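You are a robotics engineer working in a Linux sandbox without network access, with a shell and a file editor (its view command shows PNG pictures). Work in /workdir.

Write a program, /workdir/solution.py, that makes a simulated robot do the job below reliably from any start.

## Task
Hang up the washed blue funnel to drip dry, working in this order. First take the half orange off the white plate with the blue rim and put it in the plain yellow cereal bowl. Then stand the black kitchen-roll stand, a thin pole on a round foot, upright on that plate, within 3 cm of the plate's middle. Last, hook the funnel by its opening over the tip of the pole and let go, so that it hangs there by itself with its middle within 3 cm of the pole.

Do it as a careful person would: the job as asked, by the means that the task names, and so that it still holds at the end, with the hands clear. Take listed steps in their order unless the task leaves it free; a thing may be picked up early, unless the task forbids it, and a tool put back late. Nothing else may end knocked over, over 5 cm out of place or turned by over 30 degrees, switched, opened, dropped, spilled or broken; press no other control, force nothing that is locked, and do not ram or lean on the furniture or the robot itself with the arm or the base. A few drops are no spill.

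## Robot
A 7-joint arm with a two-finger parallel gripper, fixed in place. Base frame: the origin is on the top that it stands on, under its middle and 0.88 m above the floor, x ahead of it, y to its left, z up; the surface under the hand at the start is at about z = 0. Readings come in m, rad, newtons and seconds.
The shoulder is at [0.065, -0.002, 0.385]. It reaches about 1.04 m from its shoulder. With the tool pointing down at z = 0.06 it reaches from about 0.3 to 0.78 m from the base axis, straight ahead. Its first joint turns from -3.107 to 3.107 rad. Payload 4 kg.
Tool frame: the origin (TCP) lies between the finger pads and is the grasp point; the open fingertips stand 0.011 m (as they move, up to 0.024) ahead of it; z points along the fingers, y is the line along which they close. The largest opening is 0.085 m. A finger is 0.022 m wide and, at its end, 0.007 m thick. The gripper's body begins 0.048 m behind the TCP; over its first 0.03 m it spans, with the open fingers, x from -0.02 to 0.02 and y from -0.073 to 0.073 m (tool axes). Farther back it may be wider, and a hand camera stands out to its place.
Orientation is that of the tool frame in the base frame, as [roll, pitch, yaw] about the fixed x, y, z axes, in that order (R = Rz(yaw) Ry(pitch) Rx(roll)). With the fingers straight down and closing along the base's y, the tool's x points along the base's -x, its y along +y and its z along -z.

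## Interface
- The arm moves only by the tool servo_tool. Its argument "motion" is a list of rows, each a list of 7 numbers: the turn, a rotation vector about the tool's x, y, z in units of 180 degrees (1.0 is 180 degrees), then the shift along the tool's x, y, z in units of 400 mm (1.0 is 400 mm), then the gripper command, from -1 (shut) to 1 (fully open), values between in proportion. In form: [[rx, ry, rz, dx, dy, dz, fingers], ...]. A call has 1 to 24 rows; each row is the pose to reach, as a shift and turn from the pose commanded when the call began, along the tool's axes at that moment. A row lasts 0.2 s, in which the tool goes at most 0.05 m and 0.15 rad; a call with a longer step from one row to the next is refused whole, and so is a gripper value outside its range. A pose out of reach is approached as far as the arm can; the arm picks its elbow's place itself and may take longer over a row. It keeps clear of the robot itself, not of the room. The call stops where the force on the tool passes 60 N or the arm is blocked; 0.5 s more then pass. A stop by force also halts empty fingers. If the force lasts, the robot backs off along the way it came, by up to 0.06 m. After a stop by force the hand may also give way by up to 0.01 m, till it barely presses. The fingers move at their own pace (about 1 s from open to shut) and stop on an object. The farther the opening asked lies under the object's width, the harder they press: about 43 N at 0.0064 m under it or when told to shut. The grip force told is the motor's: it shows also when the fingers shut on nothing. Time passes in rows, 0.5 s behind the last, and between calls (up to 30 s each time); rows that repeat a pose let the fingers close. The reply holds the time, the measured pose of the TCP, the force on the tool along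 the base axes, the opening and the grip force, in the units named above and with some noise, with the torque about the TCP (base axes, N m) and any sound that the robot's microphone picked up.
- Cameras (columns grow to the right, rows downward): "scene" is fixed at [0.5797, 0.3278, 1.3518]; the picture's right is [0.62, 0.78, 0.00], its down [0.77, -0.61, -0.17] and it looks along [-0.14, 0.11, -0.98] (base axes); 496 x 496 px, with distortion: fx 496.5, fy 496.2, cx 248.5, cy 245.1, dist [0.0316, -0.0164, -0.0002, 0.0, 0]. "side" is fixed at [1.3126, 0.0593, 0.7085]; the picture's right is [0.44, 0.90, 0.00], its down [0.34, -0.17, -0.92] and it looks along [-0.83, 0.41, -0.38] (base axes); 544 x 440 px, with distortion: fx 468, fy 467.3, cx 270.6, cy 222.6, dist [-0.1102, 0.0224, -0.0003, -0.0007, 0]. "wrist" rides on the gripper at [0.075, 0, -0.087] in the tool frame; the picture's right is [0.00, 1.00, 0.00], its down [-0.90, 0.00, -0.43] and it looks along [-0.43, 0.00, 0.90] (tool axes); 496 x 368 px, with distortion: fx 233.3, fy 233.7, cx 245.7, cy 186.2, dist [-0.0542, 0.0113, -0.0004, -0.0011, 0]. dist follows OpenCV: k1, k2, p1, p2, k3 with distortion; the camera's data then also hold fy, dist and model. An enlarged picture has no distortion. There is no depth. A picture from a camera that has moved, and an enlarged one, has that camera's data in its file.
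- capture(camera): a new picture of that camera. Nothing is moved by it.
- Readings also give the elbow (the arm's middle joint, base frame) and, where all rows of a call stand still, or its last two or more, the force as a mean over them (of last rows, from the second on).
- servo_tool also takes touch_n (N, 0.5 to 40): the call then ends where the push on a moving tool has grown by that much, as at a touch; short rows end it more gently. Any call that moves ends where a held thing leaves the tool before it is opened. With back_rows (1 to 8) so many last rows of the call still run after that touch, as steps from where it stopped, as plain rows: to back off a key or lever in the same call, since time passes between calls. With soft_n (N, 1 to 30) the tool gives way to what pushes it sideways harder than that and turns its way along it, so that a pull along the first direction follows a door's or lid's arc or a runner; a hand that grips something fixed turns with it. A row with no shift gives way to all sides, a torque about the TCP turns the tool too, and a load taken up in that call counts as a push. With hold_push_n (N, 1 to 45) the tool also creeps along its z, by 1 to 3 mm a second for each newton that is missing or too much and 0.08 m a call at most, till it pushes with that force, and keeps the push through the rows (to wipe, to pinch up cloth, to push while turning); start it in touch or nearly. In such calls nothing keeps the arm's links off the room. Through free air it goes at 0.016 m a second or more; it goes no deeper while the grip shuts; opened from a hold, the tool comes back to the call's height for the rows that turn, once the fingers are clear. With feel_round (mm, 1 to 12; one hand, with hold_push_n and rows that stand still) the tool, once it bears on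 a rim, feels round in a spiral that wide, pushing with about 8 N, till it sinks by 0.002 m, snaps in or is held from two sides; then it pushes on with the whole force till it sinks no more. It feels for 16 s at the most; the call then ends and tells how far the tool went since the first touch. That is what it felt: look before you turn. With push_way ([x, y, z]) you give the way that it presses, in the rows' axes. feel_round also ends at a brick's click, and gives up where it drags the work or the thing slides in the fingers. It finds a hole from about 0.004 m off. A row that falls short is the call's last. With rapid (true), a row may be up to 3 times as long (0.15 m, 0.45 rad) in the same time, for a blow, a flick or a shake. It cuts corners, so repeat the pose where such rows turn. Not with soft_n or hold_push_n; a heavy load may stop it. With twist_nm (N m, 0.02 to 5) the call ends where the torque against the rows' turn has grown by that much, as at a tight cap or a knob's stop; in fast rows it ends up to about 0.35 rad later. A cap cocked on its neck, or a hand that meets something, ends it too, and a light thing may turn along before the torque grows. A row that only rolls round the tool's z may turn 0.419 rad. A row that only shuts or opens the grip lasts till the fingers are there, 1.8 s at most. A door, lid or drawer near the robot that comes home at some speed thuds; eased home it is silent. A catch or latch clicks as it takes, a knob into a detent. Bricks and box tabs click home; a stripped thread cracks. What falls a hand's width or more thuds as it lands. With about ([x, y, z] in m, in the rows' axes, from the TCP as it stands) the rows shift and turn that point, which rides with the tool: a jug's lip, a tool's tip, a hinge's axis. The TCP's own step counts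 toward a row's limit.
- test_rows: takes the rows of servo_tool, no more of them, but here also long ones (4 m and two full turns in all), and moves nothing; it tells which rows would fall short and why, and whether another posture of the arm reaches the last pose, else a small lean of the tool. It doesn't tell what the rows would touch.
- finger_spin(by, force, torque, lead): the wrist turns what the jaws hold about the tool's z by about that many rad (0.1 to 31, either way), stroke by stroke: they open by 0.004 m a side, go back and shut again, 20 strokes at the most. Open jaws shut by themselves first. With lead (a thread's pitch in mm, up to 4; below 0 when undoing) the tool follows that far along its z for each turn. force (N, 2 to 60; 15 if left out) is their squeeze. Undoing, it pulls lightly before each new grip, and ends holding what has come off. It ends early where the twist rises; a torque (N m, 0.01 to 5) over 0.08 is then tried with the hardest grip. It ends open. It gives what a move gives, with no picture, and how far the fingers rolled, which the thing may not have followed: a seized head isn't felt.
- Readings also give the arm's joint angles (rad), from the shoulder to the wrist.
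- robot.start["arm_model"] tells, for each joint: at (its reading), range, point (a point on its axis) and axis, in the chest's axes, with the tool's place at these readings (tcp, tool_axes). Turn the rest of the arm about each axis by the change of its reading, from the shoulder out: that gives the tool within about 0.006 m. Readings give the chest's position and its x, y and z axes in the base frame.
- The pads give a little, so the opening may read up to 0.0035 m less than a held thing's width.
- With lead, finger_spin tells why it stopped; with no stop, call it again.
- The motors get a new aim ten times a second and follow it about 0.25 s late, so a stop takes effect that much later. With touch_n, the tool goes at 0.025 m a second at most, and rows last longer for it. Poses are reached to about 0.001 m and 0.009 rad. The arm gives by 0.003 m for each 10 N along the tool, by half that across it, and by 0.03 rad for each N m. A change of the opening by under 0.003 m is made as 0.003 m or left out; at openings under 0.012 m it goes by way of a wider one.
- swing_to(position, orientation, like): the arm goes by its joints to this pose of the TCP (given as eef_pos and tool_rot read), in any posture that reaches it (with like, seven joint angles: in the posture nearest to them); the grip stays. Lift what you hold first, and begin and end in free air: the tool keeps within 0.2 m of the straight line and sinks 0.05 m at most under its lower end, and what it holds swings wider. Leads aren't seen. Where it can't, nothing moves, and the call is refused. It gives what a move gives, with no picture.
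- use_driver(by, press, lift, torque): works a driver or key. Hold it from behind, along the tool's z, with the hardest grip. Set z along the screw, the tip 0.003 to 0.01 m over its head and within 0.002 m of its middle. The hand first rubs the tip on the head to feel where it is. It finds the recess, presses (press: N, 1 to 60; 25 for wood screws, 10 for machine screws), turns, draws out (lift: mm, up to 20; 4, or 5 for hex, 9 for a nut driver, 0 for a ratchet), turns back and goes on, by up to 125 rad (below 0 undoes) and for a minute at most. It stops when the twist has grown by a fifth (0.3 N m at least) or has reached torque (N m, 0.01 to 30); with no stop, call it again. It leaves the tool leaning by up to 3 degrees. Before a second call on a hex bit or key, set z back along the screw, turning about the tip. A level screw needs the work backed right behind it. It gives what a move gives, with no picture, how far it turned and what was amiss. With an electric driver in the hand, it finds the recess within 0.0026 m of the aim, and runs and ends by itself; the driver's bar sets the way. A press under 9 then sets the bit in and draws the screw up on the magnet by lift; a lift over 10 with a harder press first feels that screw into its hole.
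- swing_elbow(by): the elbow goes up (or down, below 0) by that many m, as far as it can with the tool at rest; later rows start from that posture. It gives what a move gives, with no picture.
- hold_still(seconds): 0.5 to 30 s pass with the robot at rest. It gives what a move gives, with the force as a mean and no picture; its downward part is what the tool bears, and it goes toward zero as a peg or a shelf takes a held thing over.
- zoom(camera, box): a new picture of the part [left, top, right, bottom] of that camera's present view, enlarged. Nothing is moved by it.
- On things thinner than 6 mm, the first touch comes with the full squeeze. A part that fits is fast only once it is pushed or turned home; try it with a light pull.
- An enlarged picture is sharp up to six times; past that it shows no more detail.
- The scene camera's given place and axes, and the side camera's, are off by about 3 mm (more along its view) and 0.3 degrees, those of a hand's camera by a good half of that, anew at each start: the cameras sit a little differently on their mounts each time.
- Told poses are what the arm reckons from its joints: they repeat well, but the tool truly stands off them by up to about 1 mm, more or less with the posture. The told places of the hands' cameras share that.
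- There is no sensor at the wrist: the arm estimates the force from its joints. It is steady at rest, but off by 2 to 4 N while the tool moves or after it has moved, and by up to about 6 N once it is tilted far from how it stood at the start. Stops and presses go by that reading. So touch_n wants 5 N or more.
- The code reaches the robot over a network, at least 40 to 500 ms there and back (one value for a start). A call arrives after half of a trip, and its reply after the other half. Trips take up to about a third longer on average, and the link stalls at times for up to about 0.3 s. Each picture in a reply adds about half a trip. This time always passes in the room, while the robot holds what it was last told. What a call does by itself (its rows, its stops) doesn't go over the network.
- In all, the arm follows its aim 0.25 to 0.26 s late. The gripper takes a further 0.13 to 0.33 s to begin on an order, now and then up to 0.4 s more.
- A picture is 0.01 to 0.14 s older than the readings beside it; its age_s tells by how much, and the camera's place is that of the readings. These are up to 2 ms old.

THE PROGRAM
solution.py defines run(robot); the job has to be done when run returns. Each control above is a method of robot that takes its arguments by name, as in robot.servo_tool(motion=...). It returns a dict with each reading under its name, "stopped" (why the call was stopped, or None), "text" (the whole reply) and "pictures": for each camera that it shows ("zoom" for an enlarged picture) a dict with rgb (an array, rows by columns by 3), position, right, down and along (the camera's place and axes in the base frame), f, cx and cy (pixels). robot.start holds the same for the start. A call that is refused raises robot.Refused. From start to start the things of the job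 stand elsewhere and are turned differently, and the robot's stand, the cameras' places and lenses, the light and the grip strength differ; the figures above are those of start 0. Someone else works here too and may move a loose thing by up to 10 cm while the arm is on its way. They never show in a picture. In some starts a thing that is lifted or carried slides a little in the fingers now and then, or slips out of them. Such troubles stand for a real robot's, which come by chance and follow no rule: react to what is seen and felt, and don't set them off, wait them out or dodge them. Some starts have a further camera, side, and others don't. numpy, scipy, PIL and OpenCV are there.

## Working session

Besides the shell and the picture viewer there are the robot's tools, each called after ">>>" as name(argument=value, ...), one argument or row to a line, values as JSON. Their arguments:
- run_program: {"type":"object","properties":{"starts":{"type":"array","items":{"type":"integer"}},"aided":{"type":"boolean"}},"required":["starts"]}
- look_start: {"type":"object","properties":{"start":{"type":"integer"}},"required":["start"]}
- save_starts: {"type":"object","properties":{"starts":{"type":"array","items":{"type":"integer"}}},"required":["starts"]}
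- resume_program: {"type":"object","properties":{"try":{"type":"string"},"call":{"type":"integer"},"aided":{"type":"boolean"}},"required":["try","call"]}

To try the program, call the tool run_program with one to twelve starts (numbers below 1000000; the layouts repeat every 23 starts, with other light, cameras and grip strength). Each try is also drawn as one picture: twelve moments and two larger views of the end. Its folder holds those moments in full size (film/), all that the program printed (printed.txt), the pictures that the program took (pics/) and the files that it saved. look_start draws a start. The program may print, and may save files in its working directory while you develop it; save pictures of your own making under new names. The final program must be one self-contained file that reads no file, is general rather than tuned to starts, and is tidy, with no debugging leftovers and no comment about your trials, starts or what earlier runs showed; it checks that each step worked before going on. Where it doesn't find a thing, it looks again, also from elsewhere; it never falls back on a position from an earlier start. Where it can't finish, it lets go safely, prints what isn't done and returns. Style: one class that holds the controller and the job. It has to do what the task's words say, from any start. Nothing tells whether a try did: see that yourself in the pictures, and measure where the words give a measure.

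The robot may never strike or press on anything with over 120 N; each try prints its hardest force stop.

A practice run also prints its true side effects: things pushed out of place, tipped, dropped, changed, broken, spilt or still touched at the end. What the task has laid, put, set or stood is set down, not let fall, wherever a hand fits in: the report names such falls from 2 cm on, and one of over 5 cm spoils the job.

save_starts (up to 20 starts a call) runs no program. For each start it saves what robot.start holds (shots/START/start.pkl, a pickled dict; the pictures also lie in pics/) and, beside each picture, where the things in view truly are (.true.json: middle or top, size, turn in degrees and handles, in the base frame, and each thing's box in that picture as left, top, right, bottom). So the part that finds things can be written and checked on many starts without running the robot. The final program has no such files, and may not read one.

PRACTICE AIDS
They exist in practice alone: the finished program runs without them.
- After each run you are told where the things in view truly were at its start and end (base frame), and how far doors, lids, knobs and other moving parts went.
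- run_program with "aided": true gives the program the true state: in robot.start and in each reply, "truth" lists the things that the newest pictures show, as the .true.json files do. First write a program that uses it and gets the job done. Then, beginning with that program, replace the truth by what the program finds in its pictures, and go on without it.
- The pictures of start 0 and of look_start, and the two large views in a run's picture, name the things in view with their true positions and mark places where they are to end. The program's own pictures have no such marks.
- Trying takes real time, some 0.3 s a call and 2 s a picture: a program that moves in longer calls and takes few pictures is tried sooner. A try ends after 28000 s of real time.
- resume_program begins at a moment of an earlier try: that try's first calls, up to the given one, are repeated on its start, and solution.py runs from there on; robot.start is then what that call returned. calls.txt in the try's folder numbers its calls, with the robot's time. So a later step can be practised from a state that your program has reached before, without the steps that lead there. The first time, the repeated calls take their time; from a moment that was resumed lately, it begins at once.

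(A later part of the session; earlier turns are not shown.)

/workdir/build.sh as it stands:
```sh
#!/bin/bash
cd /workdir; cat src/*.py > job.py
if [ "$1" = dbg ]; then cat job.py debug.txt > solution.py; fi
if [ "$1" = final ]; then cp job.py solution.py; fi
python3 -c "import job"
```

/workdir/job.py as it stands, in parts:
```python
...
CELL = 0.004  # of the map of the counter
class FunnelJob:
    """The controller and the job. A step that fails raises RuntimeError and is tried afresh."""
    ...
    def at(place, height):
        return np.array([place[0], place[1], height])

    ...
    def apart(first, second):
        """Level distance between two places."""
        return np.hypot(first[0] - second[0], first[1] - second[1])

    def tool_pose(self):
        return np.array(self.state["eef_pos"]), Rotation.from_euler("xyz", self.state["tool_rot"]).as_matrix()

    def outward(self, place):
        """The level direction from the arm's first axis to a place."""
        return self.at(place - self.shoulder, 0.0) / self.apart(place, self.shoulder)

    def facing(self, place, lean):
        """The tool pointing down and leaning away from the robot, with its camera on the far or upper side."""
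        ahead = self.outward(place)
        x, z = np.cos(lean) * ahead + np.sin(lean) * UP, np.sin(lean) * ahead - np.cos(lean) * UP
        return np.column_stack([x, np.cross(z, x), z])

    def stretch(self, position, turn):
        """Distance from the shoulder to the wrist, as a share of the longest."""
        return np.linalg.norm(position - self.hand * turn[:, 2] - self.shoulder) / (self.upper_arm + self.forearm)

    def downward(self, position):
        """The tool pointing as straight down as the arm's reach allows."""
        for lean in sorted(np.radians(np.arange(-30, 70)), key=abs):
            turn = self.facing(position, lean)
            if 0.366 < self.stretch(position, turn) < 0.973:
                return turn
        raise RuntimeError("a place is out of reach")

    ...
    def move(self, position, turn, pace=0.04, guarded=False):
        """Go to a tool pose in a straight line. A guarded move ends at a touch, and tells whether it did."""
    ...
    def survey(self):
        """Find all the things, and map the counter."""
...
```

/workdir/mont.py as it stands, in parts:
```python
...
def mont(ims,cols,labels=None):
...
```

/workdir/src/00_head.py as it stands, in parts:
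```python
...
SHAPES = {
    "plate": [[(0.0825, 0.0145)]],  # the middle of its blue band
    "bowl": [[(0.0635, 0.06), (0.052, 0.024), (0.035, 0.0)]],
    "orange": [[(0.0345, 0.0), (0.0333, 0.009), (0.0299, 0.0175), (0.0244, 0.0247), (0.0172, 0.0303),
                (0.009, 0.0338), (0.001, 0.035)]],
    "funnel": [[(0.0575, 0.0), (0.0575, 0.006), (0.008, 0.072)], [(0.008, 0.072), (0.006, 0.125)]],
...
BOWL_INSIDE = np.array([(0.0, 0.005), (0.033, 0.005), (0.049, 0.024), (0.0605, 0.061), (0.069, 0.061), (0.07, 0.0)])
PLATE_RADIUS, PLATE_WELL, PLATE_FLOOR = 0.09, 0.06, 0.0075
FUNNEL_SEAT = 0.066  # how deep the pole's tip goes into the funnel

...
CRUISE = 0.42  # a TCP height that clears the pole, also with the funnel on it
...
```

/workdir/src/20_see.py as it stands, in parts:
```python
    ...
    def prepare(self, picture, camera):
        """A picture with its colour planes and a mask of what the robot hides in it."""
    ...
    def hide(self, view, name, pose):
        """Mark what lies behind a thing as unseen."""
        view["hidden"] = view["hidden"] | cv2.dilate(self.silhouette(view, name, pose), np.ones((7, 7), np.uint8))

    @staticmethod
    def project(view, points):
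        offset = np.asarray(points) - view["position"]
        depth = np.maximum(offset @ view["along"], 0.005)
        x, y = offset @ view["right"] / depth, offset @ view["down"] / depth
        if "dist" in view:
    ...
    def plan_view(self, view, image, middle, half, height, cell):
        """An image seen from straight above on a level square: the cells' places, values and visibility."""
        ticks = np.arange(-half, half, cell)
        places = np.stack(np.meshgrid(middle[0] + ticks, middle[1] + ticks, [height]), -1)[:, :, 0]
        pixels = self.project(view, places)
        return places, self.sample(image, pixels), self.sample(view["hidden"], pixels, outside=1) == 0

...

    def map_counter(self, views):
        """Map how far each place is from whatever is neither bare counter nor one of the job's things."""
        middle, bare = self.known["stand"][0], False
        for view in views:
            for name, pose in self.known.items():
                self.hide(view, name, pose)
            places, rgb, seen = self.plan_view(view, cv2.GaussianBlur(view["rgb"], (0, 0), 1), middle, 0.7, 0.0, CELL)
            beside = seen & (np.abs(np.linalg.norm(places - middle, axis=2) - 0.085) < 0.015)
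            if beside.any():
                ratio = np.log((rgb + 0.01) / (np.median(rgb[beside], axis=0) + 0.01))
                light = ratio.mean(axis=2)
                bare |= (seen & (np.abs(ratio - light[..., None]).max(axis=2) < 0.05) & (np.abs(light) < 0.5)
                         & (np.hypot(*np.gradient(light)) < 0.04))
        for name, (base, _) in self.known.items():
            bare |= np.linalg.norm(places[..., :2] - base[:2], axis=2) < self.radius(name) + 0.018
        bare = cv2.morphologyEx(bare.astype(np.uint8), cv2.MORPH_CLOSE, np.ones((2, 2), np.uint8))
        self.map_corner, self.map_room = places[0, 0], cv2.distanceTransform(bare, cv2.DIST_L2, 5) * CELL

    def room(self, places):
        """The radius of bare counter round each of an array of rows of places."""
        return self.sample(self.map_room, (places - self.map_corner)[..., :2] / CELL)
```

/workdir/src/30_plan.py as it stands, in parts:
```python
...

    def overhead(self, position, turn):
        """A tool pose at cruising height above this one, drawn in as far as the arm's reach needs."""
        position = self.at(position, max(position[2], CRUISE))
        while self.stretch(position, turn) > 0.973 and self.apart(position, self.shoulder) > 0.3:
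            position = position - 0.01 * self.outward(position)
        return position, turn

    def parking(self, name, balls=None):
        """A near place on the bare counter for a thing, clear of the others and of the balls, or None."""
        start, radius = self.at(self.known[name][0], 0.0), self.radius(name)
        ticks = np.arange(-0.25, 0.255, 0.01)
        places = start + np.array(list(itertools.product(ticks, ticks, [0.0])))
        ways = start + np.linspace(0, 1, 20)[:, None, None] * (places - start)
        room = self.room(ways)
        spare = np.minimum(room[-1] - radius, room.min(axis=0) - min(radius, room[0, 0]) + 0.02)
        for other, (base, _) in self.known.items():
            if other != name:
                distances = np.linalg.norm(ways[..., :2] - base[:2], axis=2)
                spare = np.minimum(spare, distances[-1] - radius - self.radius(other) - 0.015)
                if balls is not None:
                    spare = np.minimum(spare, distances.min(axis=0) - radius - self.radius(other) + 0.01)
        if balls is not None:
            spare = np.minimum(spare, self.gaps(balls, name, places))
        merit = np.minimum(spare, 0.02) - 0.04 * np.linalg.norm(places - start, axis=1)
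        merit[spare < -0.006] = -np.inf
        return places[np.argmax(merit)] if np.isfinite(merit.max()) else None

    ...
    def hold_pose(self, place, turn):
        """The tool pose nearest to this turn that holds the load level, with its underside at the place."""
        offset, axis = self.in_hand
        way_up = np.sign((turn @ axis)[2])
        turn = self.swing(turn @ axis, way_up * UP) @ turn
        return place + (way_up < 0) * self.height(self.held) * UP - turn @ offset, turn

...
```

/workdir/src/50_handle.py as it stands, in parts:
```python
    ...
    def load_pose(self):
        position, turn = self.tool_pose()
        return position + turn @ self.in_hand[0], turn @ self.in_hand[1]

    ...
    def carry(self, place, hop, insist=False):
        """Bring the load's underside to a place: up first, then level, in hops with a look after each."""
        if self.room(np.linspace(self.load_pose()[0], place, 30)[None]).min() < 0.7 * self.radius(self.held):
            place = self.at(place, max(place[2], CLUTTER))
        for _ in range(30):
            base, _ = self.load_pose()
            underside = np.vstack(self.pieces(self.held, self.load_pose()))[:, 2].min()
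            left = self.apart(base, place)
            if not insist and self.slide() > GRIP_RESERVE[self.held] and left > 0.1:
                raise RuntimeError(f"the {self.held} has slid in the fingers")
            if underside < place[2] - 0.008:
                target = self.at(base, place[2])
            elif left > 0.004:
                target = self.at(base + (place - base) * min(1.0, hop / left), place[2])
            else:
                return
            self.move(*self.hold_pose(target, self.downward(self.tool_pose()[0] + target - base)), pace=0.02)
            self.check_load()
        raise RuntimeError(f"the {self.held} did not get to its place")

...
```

View /workdir/runs/008_start0/film.png

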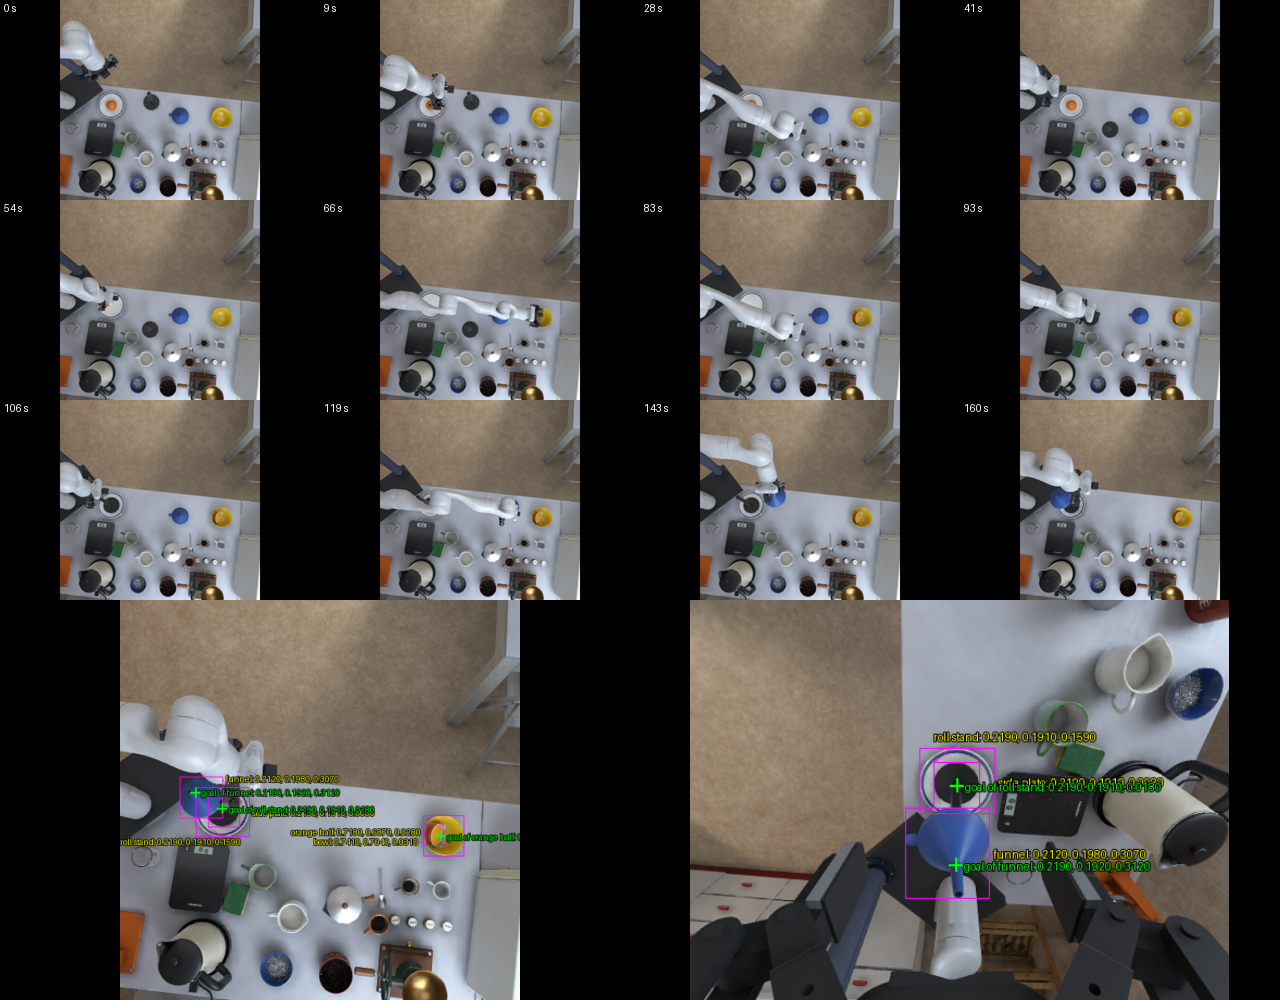

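```bash
cd /workdir; cat > replay.py <<'E'
import pickle,numpy as np,job
class End(BaseException): pass
class Fake:
    class Refused(Exception): pass
    def __init__(s,d,upto=10**9): s.start,s.log=pickle.load(open(d+'/log.pkl','rb')); s.i=0; s.upto=upto
    def __getattr__(s,n):
        def g(**k):
            if s.i>=min(len(s.log),s.upto) or s.log[s.i][0]!=n: raise End
            s.i+=1; return s.log[s.i-1][2]
        return g
def view(d,i):
    """job and the view of call number i (1-based)"""
    f=Fake(d); J=job.FunnelJob(f)
    for n,k,v in f.log[:i]:
        if 'eef_pos' in v: J.state=v
    cam=f.log[i-1][1]['camera']
    return J,J.prepare(f.log[i-1][2]['pictures'][cam],cam)
E
cat > t14.py <<'E'
import sys,cv2; from replay import *; from job import *; from mont import mont
ims=[]
for d in sys.argv[1:]:
    J=job.FunnelJob(Fake(d)); J.survey()
    _,vs=view(d,3); _,vw=view(d,4)
    for v in (vs,vw):
        _,rgb,_=J.plan_view(v,v['rgb'],J.map_corner+.7,.7,0.,CELL); im=(rgb*255).astype(np.uint8)[:350,:350]; m=J.map_room[:350,:350]>0; im[m]=im[m]*[.6,1,.6]
        ims.append(cv2.resize(im[75:275,75:275],None,fx=2,fy=2,interpolation=0))
cv2.imwrite('tmp/a.png',mont(ims,4)[...,::-1])
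E
python3 t14.py runs/008_start6 runs/008_start0
```

```text
(no output)
```

View /workdir/tmp/a.png

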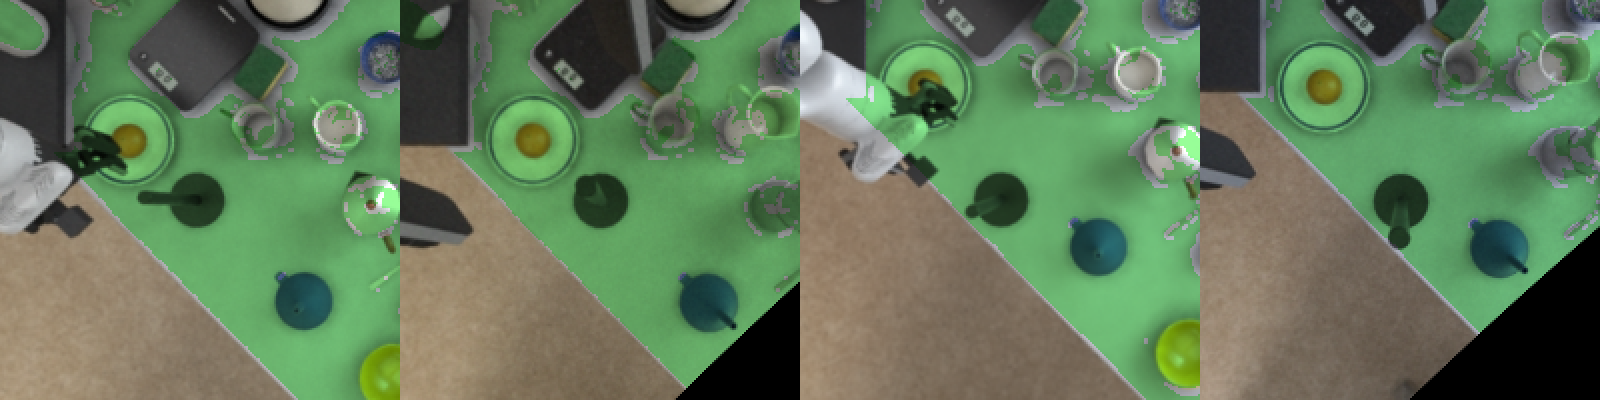

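```bash
cd /workdir; python3 - <<'E'
import re
s=open('src/00_head.py').read()
s=s.replace('''PLATE_RADIUS, PLATE_WELL, PLATE_FLOOR = 0.09, 0.06, 0.0075
''','''FOOTPRINT = {"plate": 0.09, "bowl": 0.065, "orange": 0.035, "funnel": 0.075, "stand": 0.055}  # radii
PLATE_WELL, PLATE_FLOOR = 0.06, 0.0075
''')
open('src/00_head.py','w').write(s)
s=open('src/20_see.py').read()
s=s.replace('''    @staticmethod
    def radius(name):
        return PLATE_RADIUS if name == "plate" else SHAPES[name][0][0][0]

''','')
a=s.index('    def map_counter'); b=s.index('    def room')
s=s[:a]+'''    def map_counter(self, views):
        """Map how far each place is from whatever is neither bare counter nor one of the job's things."""
        middle, bare = self.known["stand"][0], False
        for view in views:
            for name, pose in self.known.items():
                self.hide(view, name, pose)
            places, rgb, seen = self.plan_view(view, cv2.GaussianBlur(view["rgb"], (0, 0), 1), middle, 0.7, 0.0, CELL)
            beside = seen & (np.abs(np.linalg.norm(places - middle, axis=2) - 0.085) < 0.015)
            if beside.any():
                ratio = np.log((rgb + 0.01) / (np.median(rgb[beside], axis=0) + 0.01))
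                light = ratio.mean(axis=2)
                plain = ((np.abs(ratio - light[..., None]).max(axis=2) < 0.05) & (np.abs(light) < 0.5)
                         & (np.hypot(*np.gradient(light)) < 0.04))
                wide = cv2.morphologyEx((plain | ~seen).astype(np.uint8), cv2.MORPH_OPEN, np.ones((9, 9), np.uint8))
                bare |= seen & (wide > 0)
        for name, (base, _) in self.known.items():
            bare |= np.linalg.norm(places[..., :2] - base[:2], axis=2) < FOOTPRINT[name] + 0.018
        bare = cv2.morphologyEx(bare.astype(np.uint8), cv2.MORPH_CLOSE, np.ones((3, 3), np.uint8))
        self.map_corner, self.map_room = places[0, 0], cv2.distanceTransform(bare, cv2.DIST_L2, 5) * CELL

'''+s[b:]
open('src/20_see.py','w').write(s)
s=open('src/30_plan.py').read()
s=s.replace("self.radius(name)","FOOTPRINT[name]").replace("self.radius(other)","FOOTPRINT[other]")
a=s.index('    def overhead'); b=s.index('    def parking')
s=s[:a]+'''    def drawn_in(self, position, turn):
        """A tool pose drawn in toward the robot as far as the arm's reach needs."""
        while self.stretch(position, turn) > 0.985 and self.apart(position, self.shoulder) > 0.3:
            position = position - 0.005 * self.outward(position)
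        return position, turn

    def overhead(self, position, turn):
        return self.drawn_in(self.at(position, max(position[2], CRUISE)), turn)

'''+s[b:]
open('src/30_plan.py','w').write(s)
s=open('src/50_handle.py').read()
s=s.replace('''        if self.room(np.linspace(self.load_pose()[0], place, 30)[None]).min() < 0.7 * self.radius(self.held):
''','''        room = self.room(np.linspace(self.load_pose()[0], place, 30)[None])[0]
        if room.min() < min(0.7 * FOOTPRINT[self.held], room[0] - 0.005, room[-1] - 0.005):
''')
s=s.replace('''            self.move(*self.hold_pose(target, self.downward(self.tool_pose()[0] + target - base)), pace=0.02)
''','''            turn = self.facing(target, 0.0)
            self.move(*self.drawn_in(*self.hold_pose(target, turn)), pace=0.02)
''')
open('src/50_handle.py','w').write(s)
E
./build.sh dbg; python3 t14.py runs/008_start6 runs/008_start0
```

```text
(no output)
```

View /workdir/tmp/a.png

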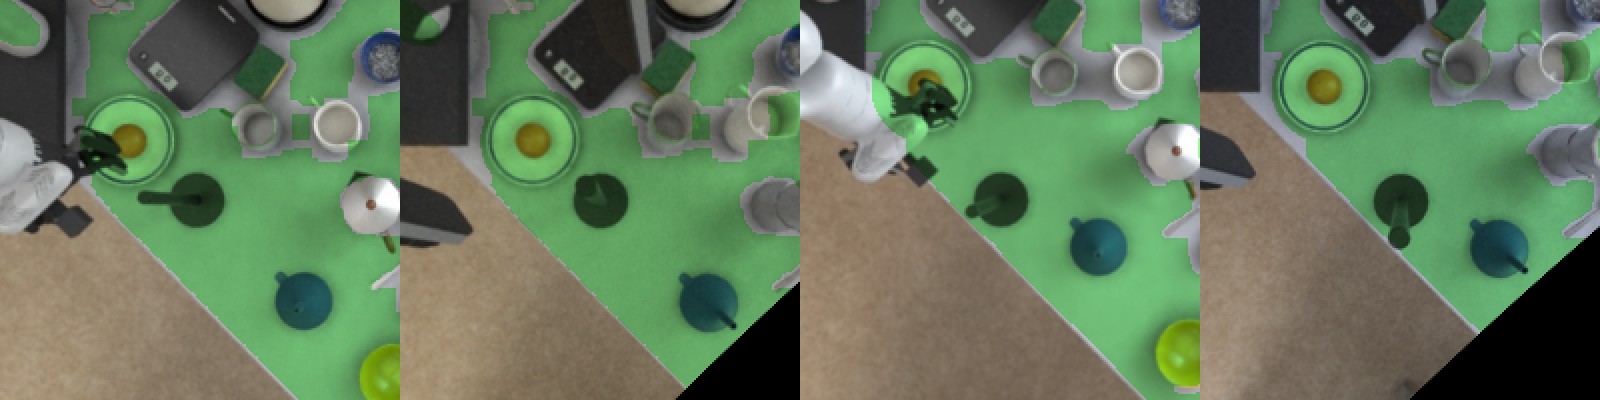

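>>> run_program(
  starts=[5,12,14,1,2,4,7,10,15,18,20,22],
  aided=true,
)

```text
start 5: the program ran to its end; ended at 176 s after 124 calls; force stops 0; side effects: none; picture: runs/009_start5/film.png
truly, at the start (base frame, m): orange half middle [0.219, 0.191, 0.025], turned -135.0 degrees; bowl middle [0.744, 0.683, 0.031], turned 177.0 degrees; roll stand middle [0.384, 0.441, 0.15], turned 134.0 degrees; side plate middle [0.219, 0.191, 0.008], turned -135.0 degrees; funnel middle [0.559, 0.502, 0.063], turned -135.0 degrees
truly, at the end (base frame, m): orange half middle [0.744, 0.684, 0.026], turned -145.0 degrees; bowl middle [0.744, 0.683, 0.031], turned 177.0 degrees; roll stand middle [0.219, 0.191, 0.159], turned 129.0 degrees; side plate middle [0.219, 0.191, 0.008], turned -135.0 degrees; funnel middle [0.212, 0.197, 0.306], turned 140.0 degrees
truly, parts that move: moka pot lid turns from 0 (shut) to 105 (open) degrees: -0 at the start, -0 to -0 on the way, -0 at the end; kettle lid turns from 0 (shut) to 82 (open) degrees: -0 at the start, -0 to -0 on the way, -0 at the end; coffee mill crank turns from 0 (shut) to 360 (open) degrees: 0 at the start, 0 to 0 on the way, 0 at the end; kitchen scale tare button slides from 0 (shut) to 2 (open) mm: -0 at the start, -0 to -0 on the way, -0 at the end; microwave power dial turns from 0 (shut) to 270 (open) degrees: 270 at the start, 270 to 270 on the way, 270 at the end; microwave timer dial turns from 0 (shut) to 300 (open) degrees: -0 at the start, -0 to -0 on the way, -0 at the end
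Trying again: the orange has slipped out of the fingers.
Done.

start 12: the program ran to its end; ended at 169 s after 100 calls; force stops 0; side effects: none; picture: runs/009_start12/film.png
truly, at the start (base frame, m): orange half middle [0.191, -0.219, 0.025], turned 135.0 degrees; bowl middle [0.699, -0.715, 0.031], turned 62.0 degrees; roll stand middle [0.414, -0.39, 0.15], turned 93.0 degrees; side plate middle [0.191, -0.219, 0.008], turned 135.0 degrees; funnel middle [0.502, -0.559, 0.063], turned 135.0 degrees
truly, at the end (base frame, m): orange half middle [0.7, -0.715, 0.026], turned 150.0 degrees; bowl middle [0.699, -0.715, 0.031], turned 62.0 degrees; roll stand middle [0.191, -0.219, 0.158], turned 83.0 degrees; side plate middle [0.191, -0.219, 0.008], turned 135.0 degrees; funnel middle [0.198, -0.212, 0.304], turned 43.0 degrees
truly, parts that move: moka pot lid turns from 0 (shut) to 105 (open) degrees: -0 at the start, -0 to -0 on the way, -0 at the end; kettle lid turns from 0 (shut) to 82 (open) degrees: -0 at the start, -0 to -0 on the way, -0 at the end; kitchen scale tare button slides from 0 (shut) to 2 (open) mm: -0 at the start, -0 to -0 on the way, -0 at the end; microwave timer dial turns from 0 (shut) to 300 (open) degrees: -0 at the start, -0 to -0 on the way, -0 at the end
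Done.

start 14: the program ran to its end; ended at 146 s after 104 calls; force stops 0; side effects: none; picture: runs/009_start14/film.png
truly, at the start (base frame, m): orange half middle [0.191, -0.219, 0.025], turned 135.0 degrees; bowl middle [0.701, -0.682, 0.031], turned 136.0 degrees; roll stand middle [0.475, -0.372, 0.15], turned -130.0 degrees; side plate middle [0.191, -0.219, 0.008], turned 135.0 degrees; funnel middle [0.502, -0.559, 0.063], turned 135.0 degrees
truly, at the end (base frame, m): orange half middle [0.701, -0.683, 0.026], turned 149.0 degrees; bowl middle [0.701, -0.682, 0.031], turned 136.0 degrees; roll stand middle [0.191, -0.219, 0.158], turned -148.0 degrees; side plate middle [0.191, -0.219, 0.008], turned 135.0 degrees; funnel middle [0.199, -0.213, 0.306], turned 37.0 degrees
truly, parts that move: moka pot lid turns from 0 (shut) to 105 (open) degrees: -0 at the start, -0 to -0 on the way, -0 at the end; coffee mill crank turns from 0 (shut) to 360 (open) degrees: 0 at the start, 0 to 0 on the way, 0 at the end; kitchen scale tare button slides from 0 (shut) to 2 (open) mm: -0 at the start, -0 to -0 on the way, -0 at the end; kettle lid turns from 0 (shut) to 82 (open) degrees: -0 at the start, -0 to -0 on the way, -0 at the end; microwave timer dial turns from 0 (shut) to 300 (open) degrees: -0 at the start, -0 to -0 on the way, -0 at the end
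Done.

start 1: the program ran to its end; ended at 148 s after 98 calls; force stops 0; side effects: none; picture: runs/009_start1/film.png
truly, at the start (base frame, m): orange half middle [0.219, 0.191, 0.025], turned -135.0 degrees; bowl middle [0.648, 0.733, 0.031], turned 60.0 degrees; roll stand middle [0.356, 0.343, 0.15], turned -114.0 degrees; side plate middle [0.219, 0.191, 0.008], turned -135.0 degrees; funnel middle [0.559, 0.502, 0.063], turned -135.0 degrees
truly, at the end (base frame, m): orange half middle [0.649, 0.734, 0.026], turned -141.0 degrees; bowl middle [0.648, 0.733, 0.031], turned 60.0 degrees; roll stand middle [0.219, 0.191, 0.159], turned -113.0 degrees; side plate middle [0.219, 0.191, 0.008], turned -135.0 degrees; funnel middle [0.211, 0.197, 0.306], turned 140.0 degrees
truly, parts that move: moka pot lid turns from 0 (shut) to 105 (open) degrees: -0 at the start, -0 to -0 on the way, -0 at the end; kitchen scale tare button slides from 0 (shut) to 2 (open) mm: -0 at the start, -0 to -0 on the way, -0 at the end; kettle lid turns from 0 (shut) to 82 (open) degrees: -0 at the start, -0 to -0 on the way, -0 at the end; microwave power dial turns from 0 (shut) to 270 (open) degrees: 270 at the start, 270 to 270 on the way, 270 at the end; microwave timer dial turns from 0 (shut) to 300 (open) degrees: -0 at the start, -0 to -0 on the way, -0 at the end
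Done.

start 2: the program ran to its end; ended at 161 s after 115 calls; force stops 0; side effects: orange half was dropped, not set down; orange half was let fall 11 cm into its place; picture: runs/009_start2/film.png
truly, at the start (base frame, m): orange half middle [0.29, -0.02, 0.025], turned 180.0 degrees; bowl middle [1.034, -0.021, 0.031], turned 179.0 degrees; roll stand middle [0.508, 0.056, 0.15], turned 29.0 degrees; side plate middle [0.29, -0.02, 0.008], turned 180.0 degrees; funnel middle [0.75, -0.04, 0.063], turned 180.0 degrees
truly, at the end (base frame, m): orange half middle [1.037, -0.021, 0.026], turned -155.0 degrees; bowl middle [1.036, -0.021, 0.031], turned 178.0 degrees; roll stand middle [0.291, -0.02, 0.158], turned 11.0 degrees; side plate middle [0.29, -0.02, 0.008], turned 180.0 degrees; funnel middle [0.288, -0.01, 0.306], turned 99.0 degrees
truly, parts that move: moka pot lid turns from 0 (shut) to 105 (open) degrees: -0 at the start, -0 to -0 on the way, -0 at the end; kitchen scale tare button slides from 0 (shut) to 2 (open) mm: -0 at the start, -0 to -0 on the way, -0 at the end; kettle lid turns from 0 (shut) to 82 (open) degrees: -0 at the start, -0 to -0 on the way, -0 at the end; microwave power dial turns from 0 (shut) to 270 (open) degrees: 270 at the start, 270 to 270 on the way, 270 at the end; microwave timer dial turns from 0 (shut) to 300 (open) degrees: -0 at the start, -0 to -0 on the way, -0 at the end
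Trying again: the orange has slipped out of the fingers.
Trying again: the funnel has slid in the fingers.
Done.

start 4: the program ran to its end; ended at 152 s after 98 calls; force stops 0; side effects: none; picture: runs/009_start4/film.png
truly, at the start (base frame, m): orange half middle [0.219, 0.191, 0.025], turned -135.0 degrees; bowl middle [0.687, 0.733, 0.031], turned 0.0 degrees; roll stand middle [0.445, 0.364, 0.15], turned 52.0 degrees; side plate middle [0.219, 0.191, 0.008], turned -135.0 degrees; funnel middle [0.559, 0.502, 0.063], turned -135.0 degrees
truly, at the end (base frame, m): orange half middle [0.698, 0.745, 0.039], turned -142.0 degrees; bowl middle [0.687, 0.733, 0.031], turned 0.0 degrees; roll stand middle [0.219, 0.191, 0.158], turned 59.0 degrees; side plate middle [0.219, 0.191, 0.008], turned -135.0 degrees; funnel middle [0.21, 0.198, 0.304], turned 140.0 degrees
truly, parts that move: moka pot lid turns from 0 (shut) to 105 (open) degrees: -0 at the start, -0 to -0 on the way, -0 at the end; kettle lid turns from 0 (shut) to 82 (open) degrees: -0 at the start, -0 to -0 on the way, -0 at the end; kitchen scale tare button slides from 0 (shut) to 2 (open) mm: -0 at the start, -0 to -0 on the way, -0 at the end; microwave power dial turns from 0 (shut) to 270 (open) degrees: 270 at the start, 270 to 270 on the way, 270 at the end; microwave timer dial turns from 0 (shut) to 300 (open) degrees: -0 at the start, -0 to -0 on the way, -0 at the end
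Done.

start 7: the program ran to its end; ended at 193 s after 106 calls; force stops 0; side effects: none; picture: runs/009_start7/film.png
truly, at the start (base frame, m): orange half middle [0.219, 0.191, 0.025], turned -135.0 degrees; bowl middle [0.705, 0.728, 0.031], turned 111.0 degrees; roll stand middle [0.382, 0.377, 0.15], turned -73.0 degrees; side plate middle [0.219, 0.191, 0.008], turned -135.0 degrees; funnel middle [0.559, 0.502, 0.063], turned -135.0 degrees; kettle lid middle [0.537, -0.116, 0.215], turned to -0.0 degrees (shut 0.0, open 82.0); citrus press lever middle [0.41, -0.367, 0.305], turned to 112.0 degrees (shut 0.0, open 112.0)
truly, at the end (base frame, m): orange half middle [0.684, 0.707, 0.029], turned 58.0 degrees; bowl middle [0.705, 0.728, 0.031], turned 111.0 degrees; roll stand middle [0.219, 0.191, 0.159], turned -72.0 degrees; side plate middle [0.219, 0.191, 0.008], turned -135.0 degrees; funnel middle [0.213, 0.199, 0.305], turned 131.0 degrees
truly, parts that move: kettle lid turns from 0 (shut) to 82 (open) degrees: -0 at the start, -0 to -0 on the way, -0 at the end; citrus press lever turns from 0 (shut) to 112 (open) degrees: 112 at the start, 112 to 112 on the way, 112 at the end; moka pot lid turns from 0 (shut) to 105 (open) degrees: -0 at the start, -0 to -0 on the way, -0 at the end; kitchen scale tare button slides from 0 (shut) to 2 (open) mm: -0 at the start, -0 to -0 on the way, -0 at the end; microwave power dial turns from 0 (shut) to 270 (open) degrees: 270 at the start, 270 to 270 on the way, 270 at the end; microwave timer dial turns from 0 (shut) to 300 (open) degrees: -0 at the start, -0 to -0 on the way, -0 at the end
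Done.

start 10: the program ran to its end; ended at 161 s after 121 calls; force stops 0; side effects: none; picture: runs/009_start10/film.png
truly, at the start (base frame, m): orange half middle [0.219, 0.191, 0.025], turned -135.0 degrees; bowl middle [0.732, 0.654, 0.031], turned 64.0 degrees; roll stand middle [0.397, 0.372, 0.15], turned 170.0 degrees; side plate middle [0.219, 0.191, 0.008], turned -135.0 degrees; funnel middle [0.559, 0.502, 0.063], turned -135.0 degrees
truly, at the end (base frame, m): orange half middle [0.732, 0.654, 0.026], turned -148.0 degrees; bowl middle [0.732, 0.654, 0.031], turned 64.0 degrees; roll stand middle [0.219, 0.191, 0.159], turned 174.0 degrees; side plate middle [0.219, 0.191, 0.008], turned -135.0 degrees; funnel middle [0.211, 0.197, 0.305], turned 141.0 degrees
truly, parts that move: moka pot lid turns from 0 (shut) to 105 (open) degrees: -0 at the start, -0 to -0 on the way, -0 at the end; kettle lid turns from 0 (shut) to 82 (open) degrees: -0 at the start, -0 to -0 on the way, -0 at the end; coffee mill crank turns from 0 (shut) to 360 (open) degrees: 0 at the start, 0 to 0 on the way, 0 at the end; kitchen scale tare button slides from 0 (shut) to 2 (open) mm: -0 at the start, -0 to -0 on the way, -0 at the end; microwave timer dial turns from 0 (shut) to 300 (open) degrees: -0 at the start, -0 to -0 on the way, -0 at the end
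Trying again: the stand has slid in the fingers.
Done.

start 15: the program ran to its end; ended at 629 s after 473 calls; force stops 0; side effects: orange half was dropped, not set down; orange half was let fall 14 cm into its place; picture: runs/009_start15/film.png
truly, at the start (base frame, m): orange half middle [0.219, 0.191, 0.025], turned -135.0 degrees; bowl middle [0.751, 0.686, 0.031], turned -44.0 degrees; roll stand middle [0.333, 0.402, 0.15], turned -86.0 degrees; side plate middle [0.219, 0.191, 0.008], turned -135.0 degrees; funnel middle [0.559, 0.502, 0.063], turned -135.0 degrees
truly, at the end (base frame, m): orange half middle [0.309, 0.268, 0.026], turned -142.0 degrees; bowl middle [0.751, 0.686, 0.031], turned -44.0 degrees; roll stand middle [0.523, 0.302, 0.15], turned -111.0 degrees; side plate middle [0.219, 0.191, 0.008], turned -135.0 degrees; funnel middle [0.559, 0.502, 0.063], turned -135.0 degrees; mug middle [0.462, 0.161, 0.045], turned -155.0 degrees; kitchen scale tare button middle [0.25, 0.026, 0.019], slid to -0.0 (shut 0.0, open 0.002); kitchen scale middle [0.35, 0.004, 0.009], turned -135.0 degrees; sponge middle [0.481, 0.057, 0.016]; milk jug middle [0.625, 0.158, 0.055], turned -135.0 degrees; juice glass middle [0.198, -0.085, 0.04], turned -135.0 degrees; moka pot lid middle [0.701, 0.321, 0.169], turned to -0.0 degrees (shut 0.0, open 105.0); moka pot top middle [0.707, 0.333, 0.119], turned 65.0 degrees; moka pot boiler middle [0.7, 0.318, 0.036], turned 65.0 degrees; kettle lid middle [0.537, -0.116, 0.215], turned to -0.0 degrees (shut 0.0, open 82.0)
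truly, parts that move: moka pot lid turns from 0 (shut) to 105 (open) degrees: -0 at the start, -0 to -0 on the way, -0 at the end; kettle lid turns from 0 (shut) to 82 (open) degrees: -0 at the start, -0 to -0 on the way, -0 at the end; coffee mill crank turns from 0 (shut) to 360 (open) degrees: 0 at the start, 0 to 0 on the way, 0 at the end; kitchen scale tare button slides from 0 (shut) to 2 (open) mm: -0 at the start, -0 to -0 on the way, -0 at the end
Trying again: the orange has slipped out of the fingers.
Trying again: the hand did not get round the orange.
Trying again: the hand did not get round the orange.
Trying again: the hand did not get round the orange.
Trying again: the hand did not get round the orange.
Trying again: the hand did not get round the orange.
Trying again: the hand did not get round the orange.
Trying again: the hand did not get round the orange.
Trying again: the hand did not get round the orange.
Trying again: the hand did not get round the orange.
Trying again: the hand did not get round the orange.
Trying again: the hand did not get round the orange.
Not done: the half orange is not in the bowl; the stand is not upright on the plate; the funnel does not hang on the pole

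start 18: the program ran to its end; ended at 135 s after 96 calls; force stops 0; side effects: orange half was let fall 3 cm into its place; picture: runs/009_start18/film.png
truly, at the start (base frame, m): orange half middle [0.219, 0.191, 0.025], turned -135.0 degrees; bowl middle [0.598, 0.684, 0.031], turned 50.0 degrees; roll stand middle [0.399, 0.296, 0.15], turned 61.0 degrees; side plate middle [0.219, 0.191, 0.008], turned -135.0 degrees; funnel middle [0.559, 0.502, 0.063], turned -135.0 degrees
truly, at the end (base frame, m): orange half middle [0.599, 0.685, 0.026], turned -143.0 degrees; bowl middle [0.598, 0.684, 0.031], turned 50.0 degrees; roll stand middle [0.219, 0.191, 0.159], turned 69.0 degrees; side plate middle [0.219, 0.191, 0.008], turned -135.0 degrees; funnel middle [0.212, 0.197, 0.306], turned 139.0 degrees
truly, parts that move: moka pot lid turns from 0 (shut) to 105 (open) degrees: -0 at the start, -0 to -0 on the way, -0 at the end; kitchen scale tare button slides from 0 (shut) to 2 (open) mm: -0 at the start, -0 to -0 on the way, -0 at the end; kettle lid turns from 0 (shut) to 82 (open) degrees: -0 at the start, -0 to -0 on the way, -0 at the end
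Done.

start 20: the program ran to its end; ended at 148 s after 104 calls; force stops 0; side effects: none; picture: runs/009_start20/film.png
truly, at the start (base frame, m): orange half middle [0.219, 0.191, 0.025], turned -135.0 degrees; bowl middle [0.67, 0.634, 0.031], turned 152.0 degrees; roll stand middle [0.291, 0.383, 0.15], turned 129.0 degrees; side plate middle [0.219, 0.191, 0.008], turned -135.0 degrees; funnel middle [0.559, 0.502, 0.063], turned -135.0 degrees
truly, at the end (base frame, m): orange half middle [0.671, 0.634, 0.026], turned -149.0 degrees; bowl middle [0.67, 0.634, 0.031], turned 152.0 degrees; roll stand middle [0.219, 0.191, 0.158], turned 121.0 degrees; side plate middle [0.219, 0.191, 0.008], turned -135.0 degrees; funnel middle [0.212, 0.198, 0.306], turned 139.0 degrees
truly, parts that move: moka pot lid turns from 0 (shut) to 105 (open) degrees: -0 at the start, -0 to -0 on the way, -0 at the end; kitchen scale tare button slides from 0 (shut) to 2 (open) mm: -0 at the start, -0 to -0 on the way, -0 at the end; kettle lid turns from 0 (shut) to 82 (open) degrees: -0 at the start, -0 to -0 on the way, -0 at the end; coffee mill crank turns from 0 (shut) to 360 (open) degrees: 0 at the start, 0 to 0 on the way, 0 at the end
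Done.

start 22: the program ran to its end; ended at 181 s after 118 calls; force stops 0; side effects: orange half was let fall 3 cm into its place; picture: runs/009_start22/film.png
truly, at the start (base frame, m): orange half middle [0.219, 0.191, 0.025], turned -135.0 degrees; bowl middle [0.683, 0.738, 0.031], turned -147.0 degrees; roll stand middle [0.331, 0.321, 0.15], turned -128.0 degrees; side plate middle [0.219, 0.191, 0.008], turned -135.0 degrees; funnel middle [0.559, 0.502, 0.063], turned -135.0 degrees; kettle lid middle [0.537, -0.116, 0.215], turned to -0.0 degrees (shut 0.0, open 82.0)
truly, at the end (base frame, m): orange half middle [0.684, 0.739, 0.026], turned -138.0 degrees; bowl middle [0.683, 0.738, 0.031], turned -147.0 degrees; roll stand middle [0.219, 0.191, 0.158], turned -122.0 degrees; side plate middle [0.219, 0.191, 0.008], turned -135.0 degrees; funnel middle [0.211, 0.195, 0.305], turned 153.0 degrees
truly, parts that move: kettle lid turns from 0 (shut) to 82 (open) degrees: -0 at the start, -0 to -0 on the way, -0 at the end; moka pot lid turns from 0 (shut) to 105 (open) degrees: -0 at the start, -0 to -0 on the way, -0 at the end; kitchen scale tare button slides from 0 (shut) to 2 (open) mm: -0 at the start, -0 to -0 on the way, -0 at the end; microwave power dial turns from 0 (shut) to 270 (open) degrees: 270 at the start, 270 to 270 on the way, 270 at the end; microwave timer dial turns from 0 (shut) to 300 (open) degrees: -0 at the start, -0 to -0 on the way, -0 at the end
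Trying again: a move was stopped: stopped in row 15: the held thing left the tool; the commanded pose is now the measured one.
Done.
```

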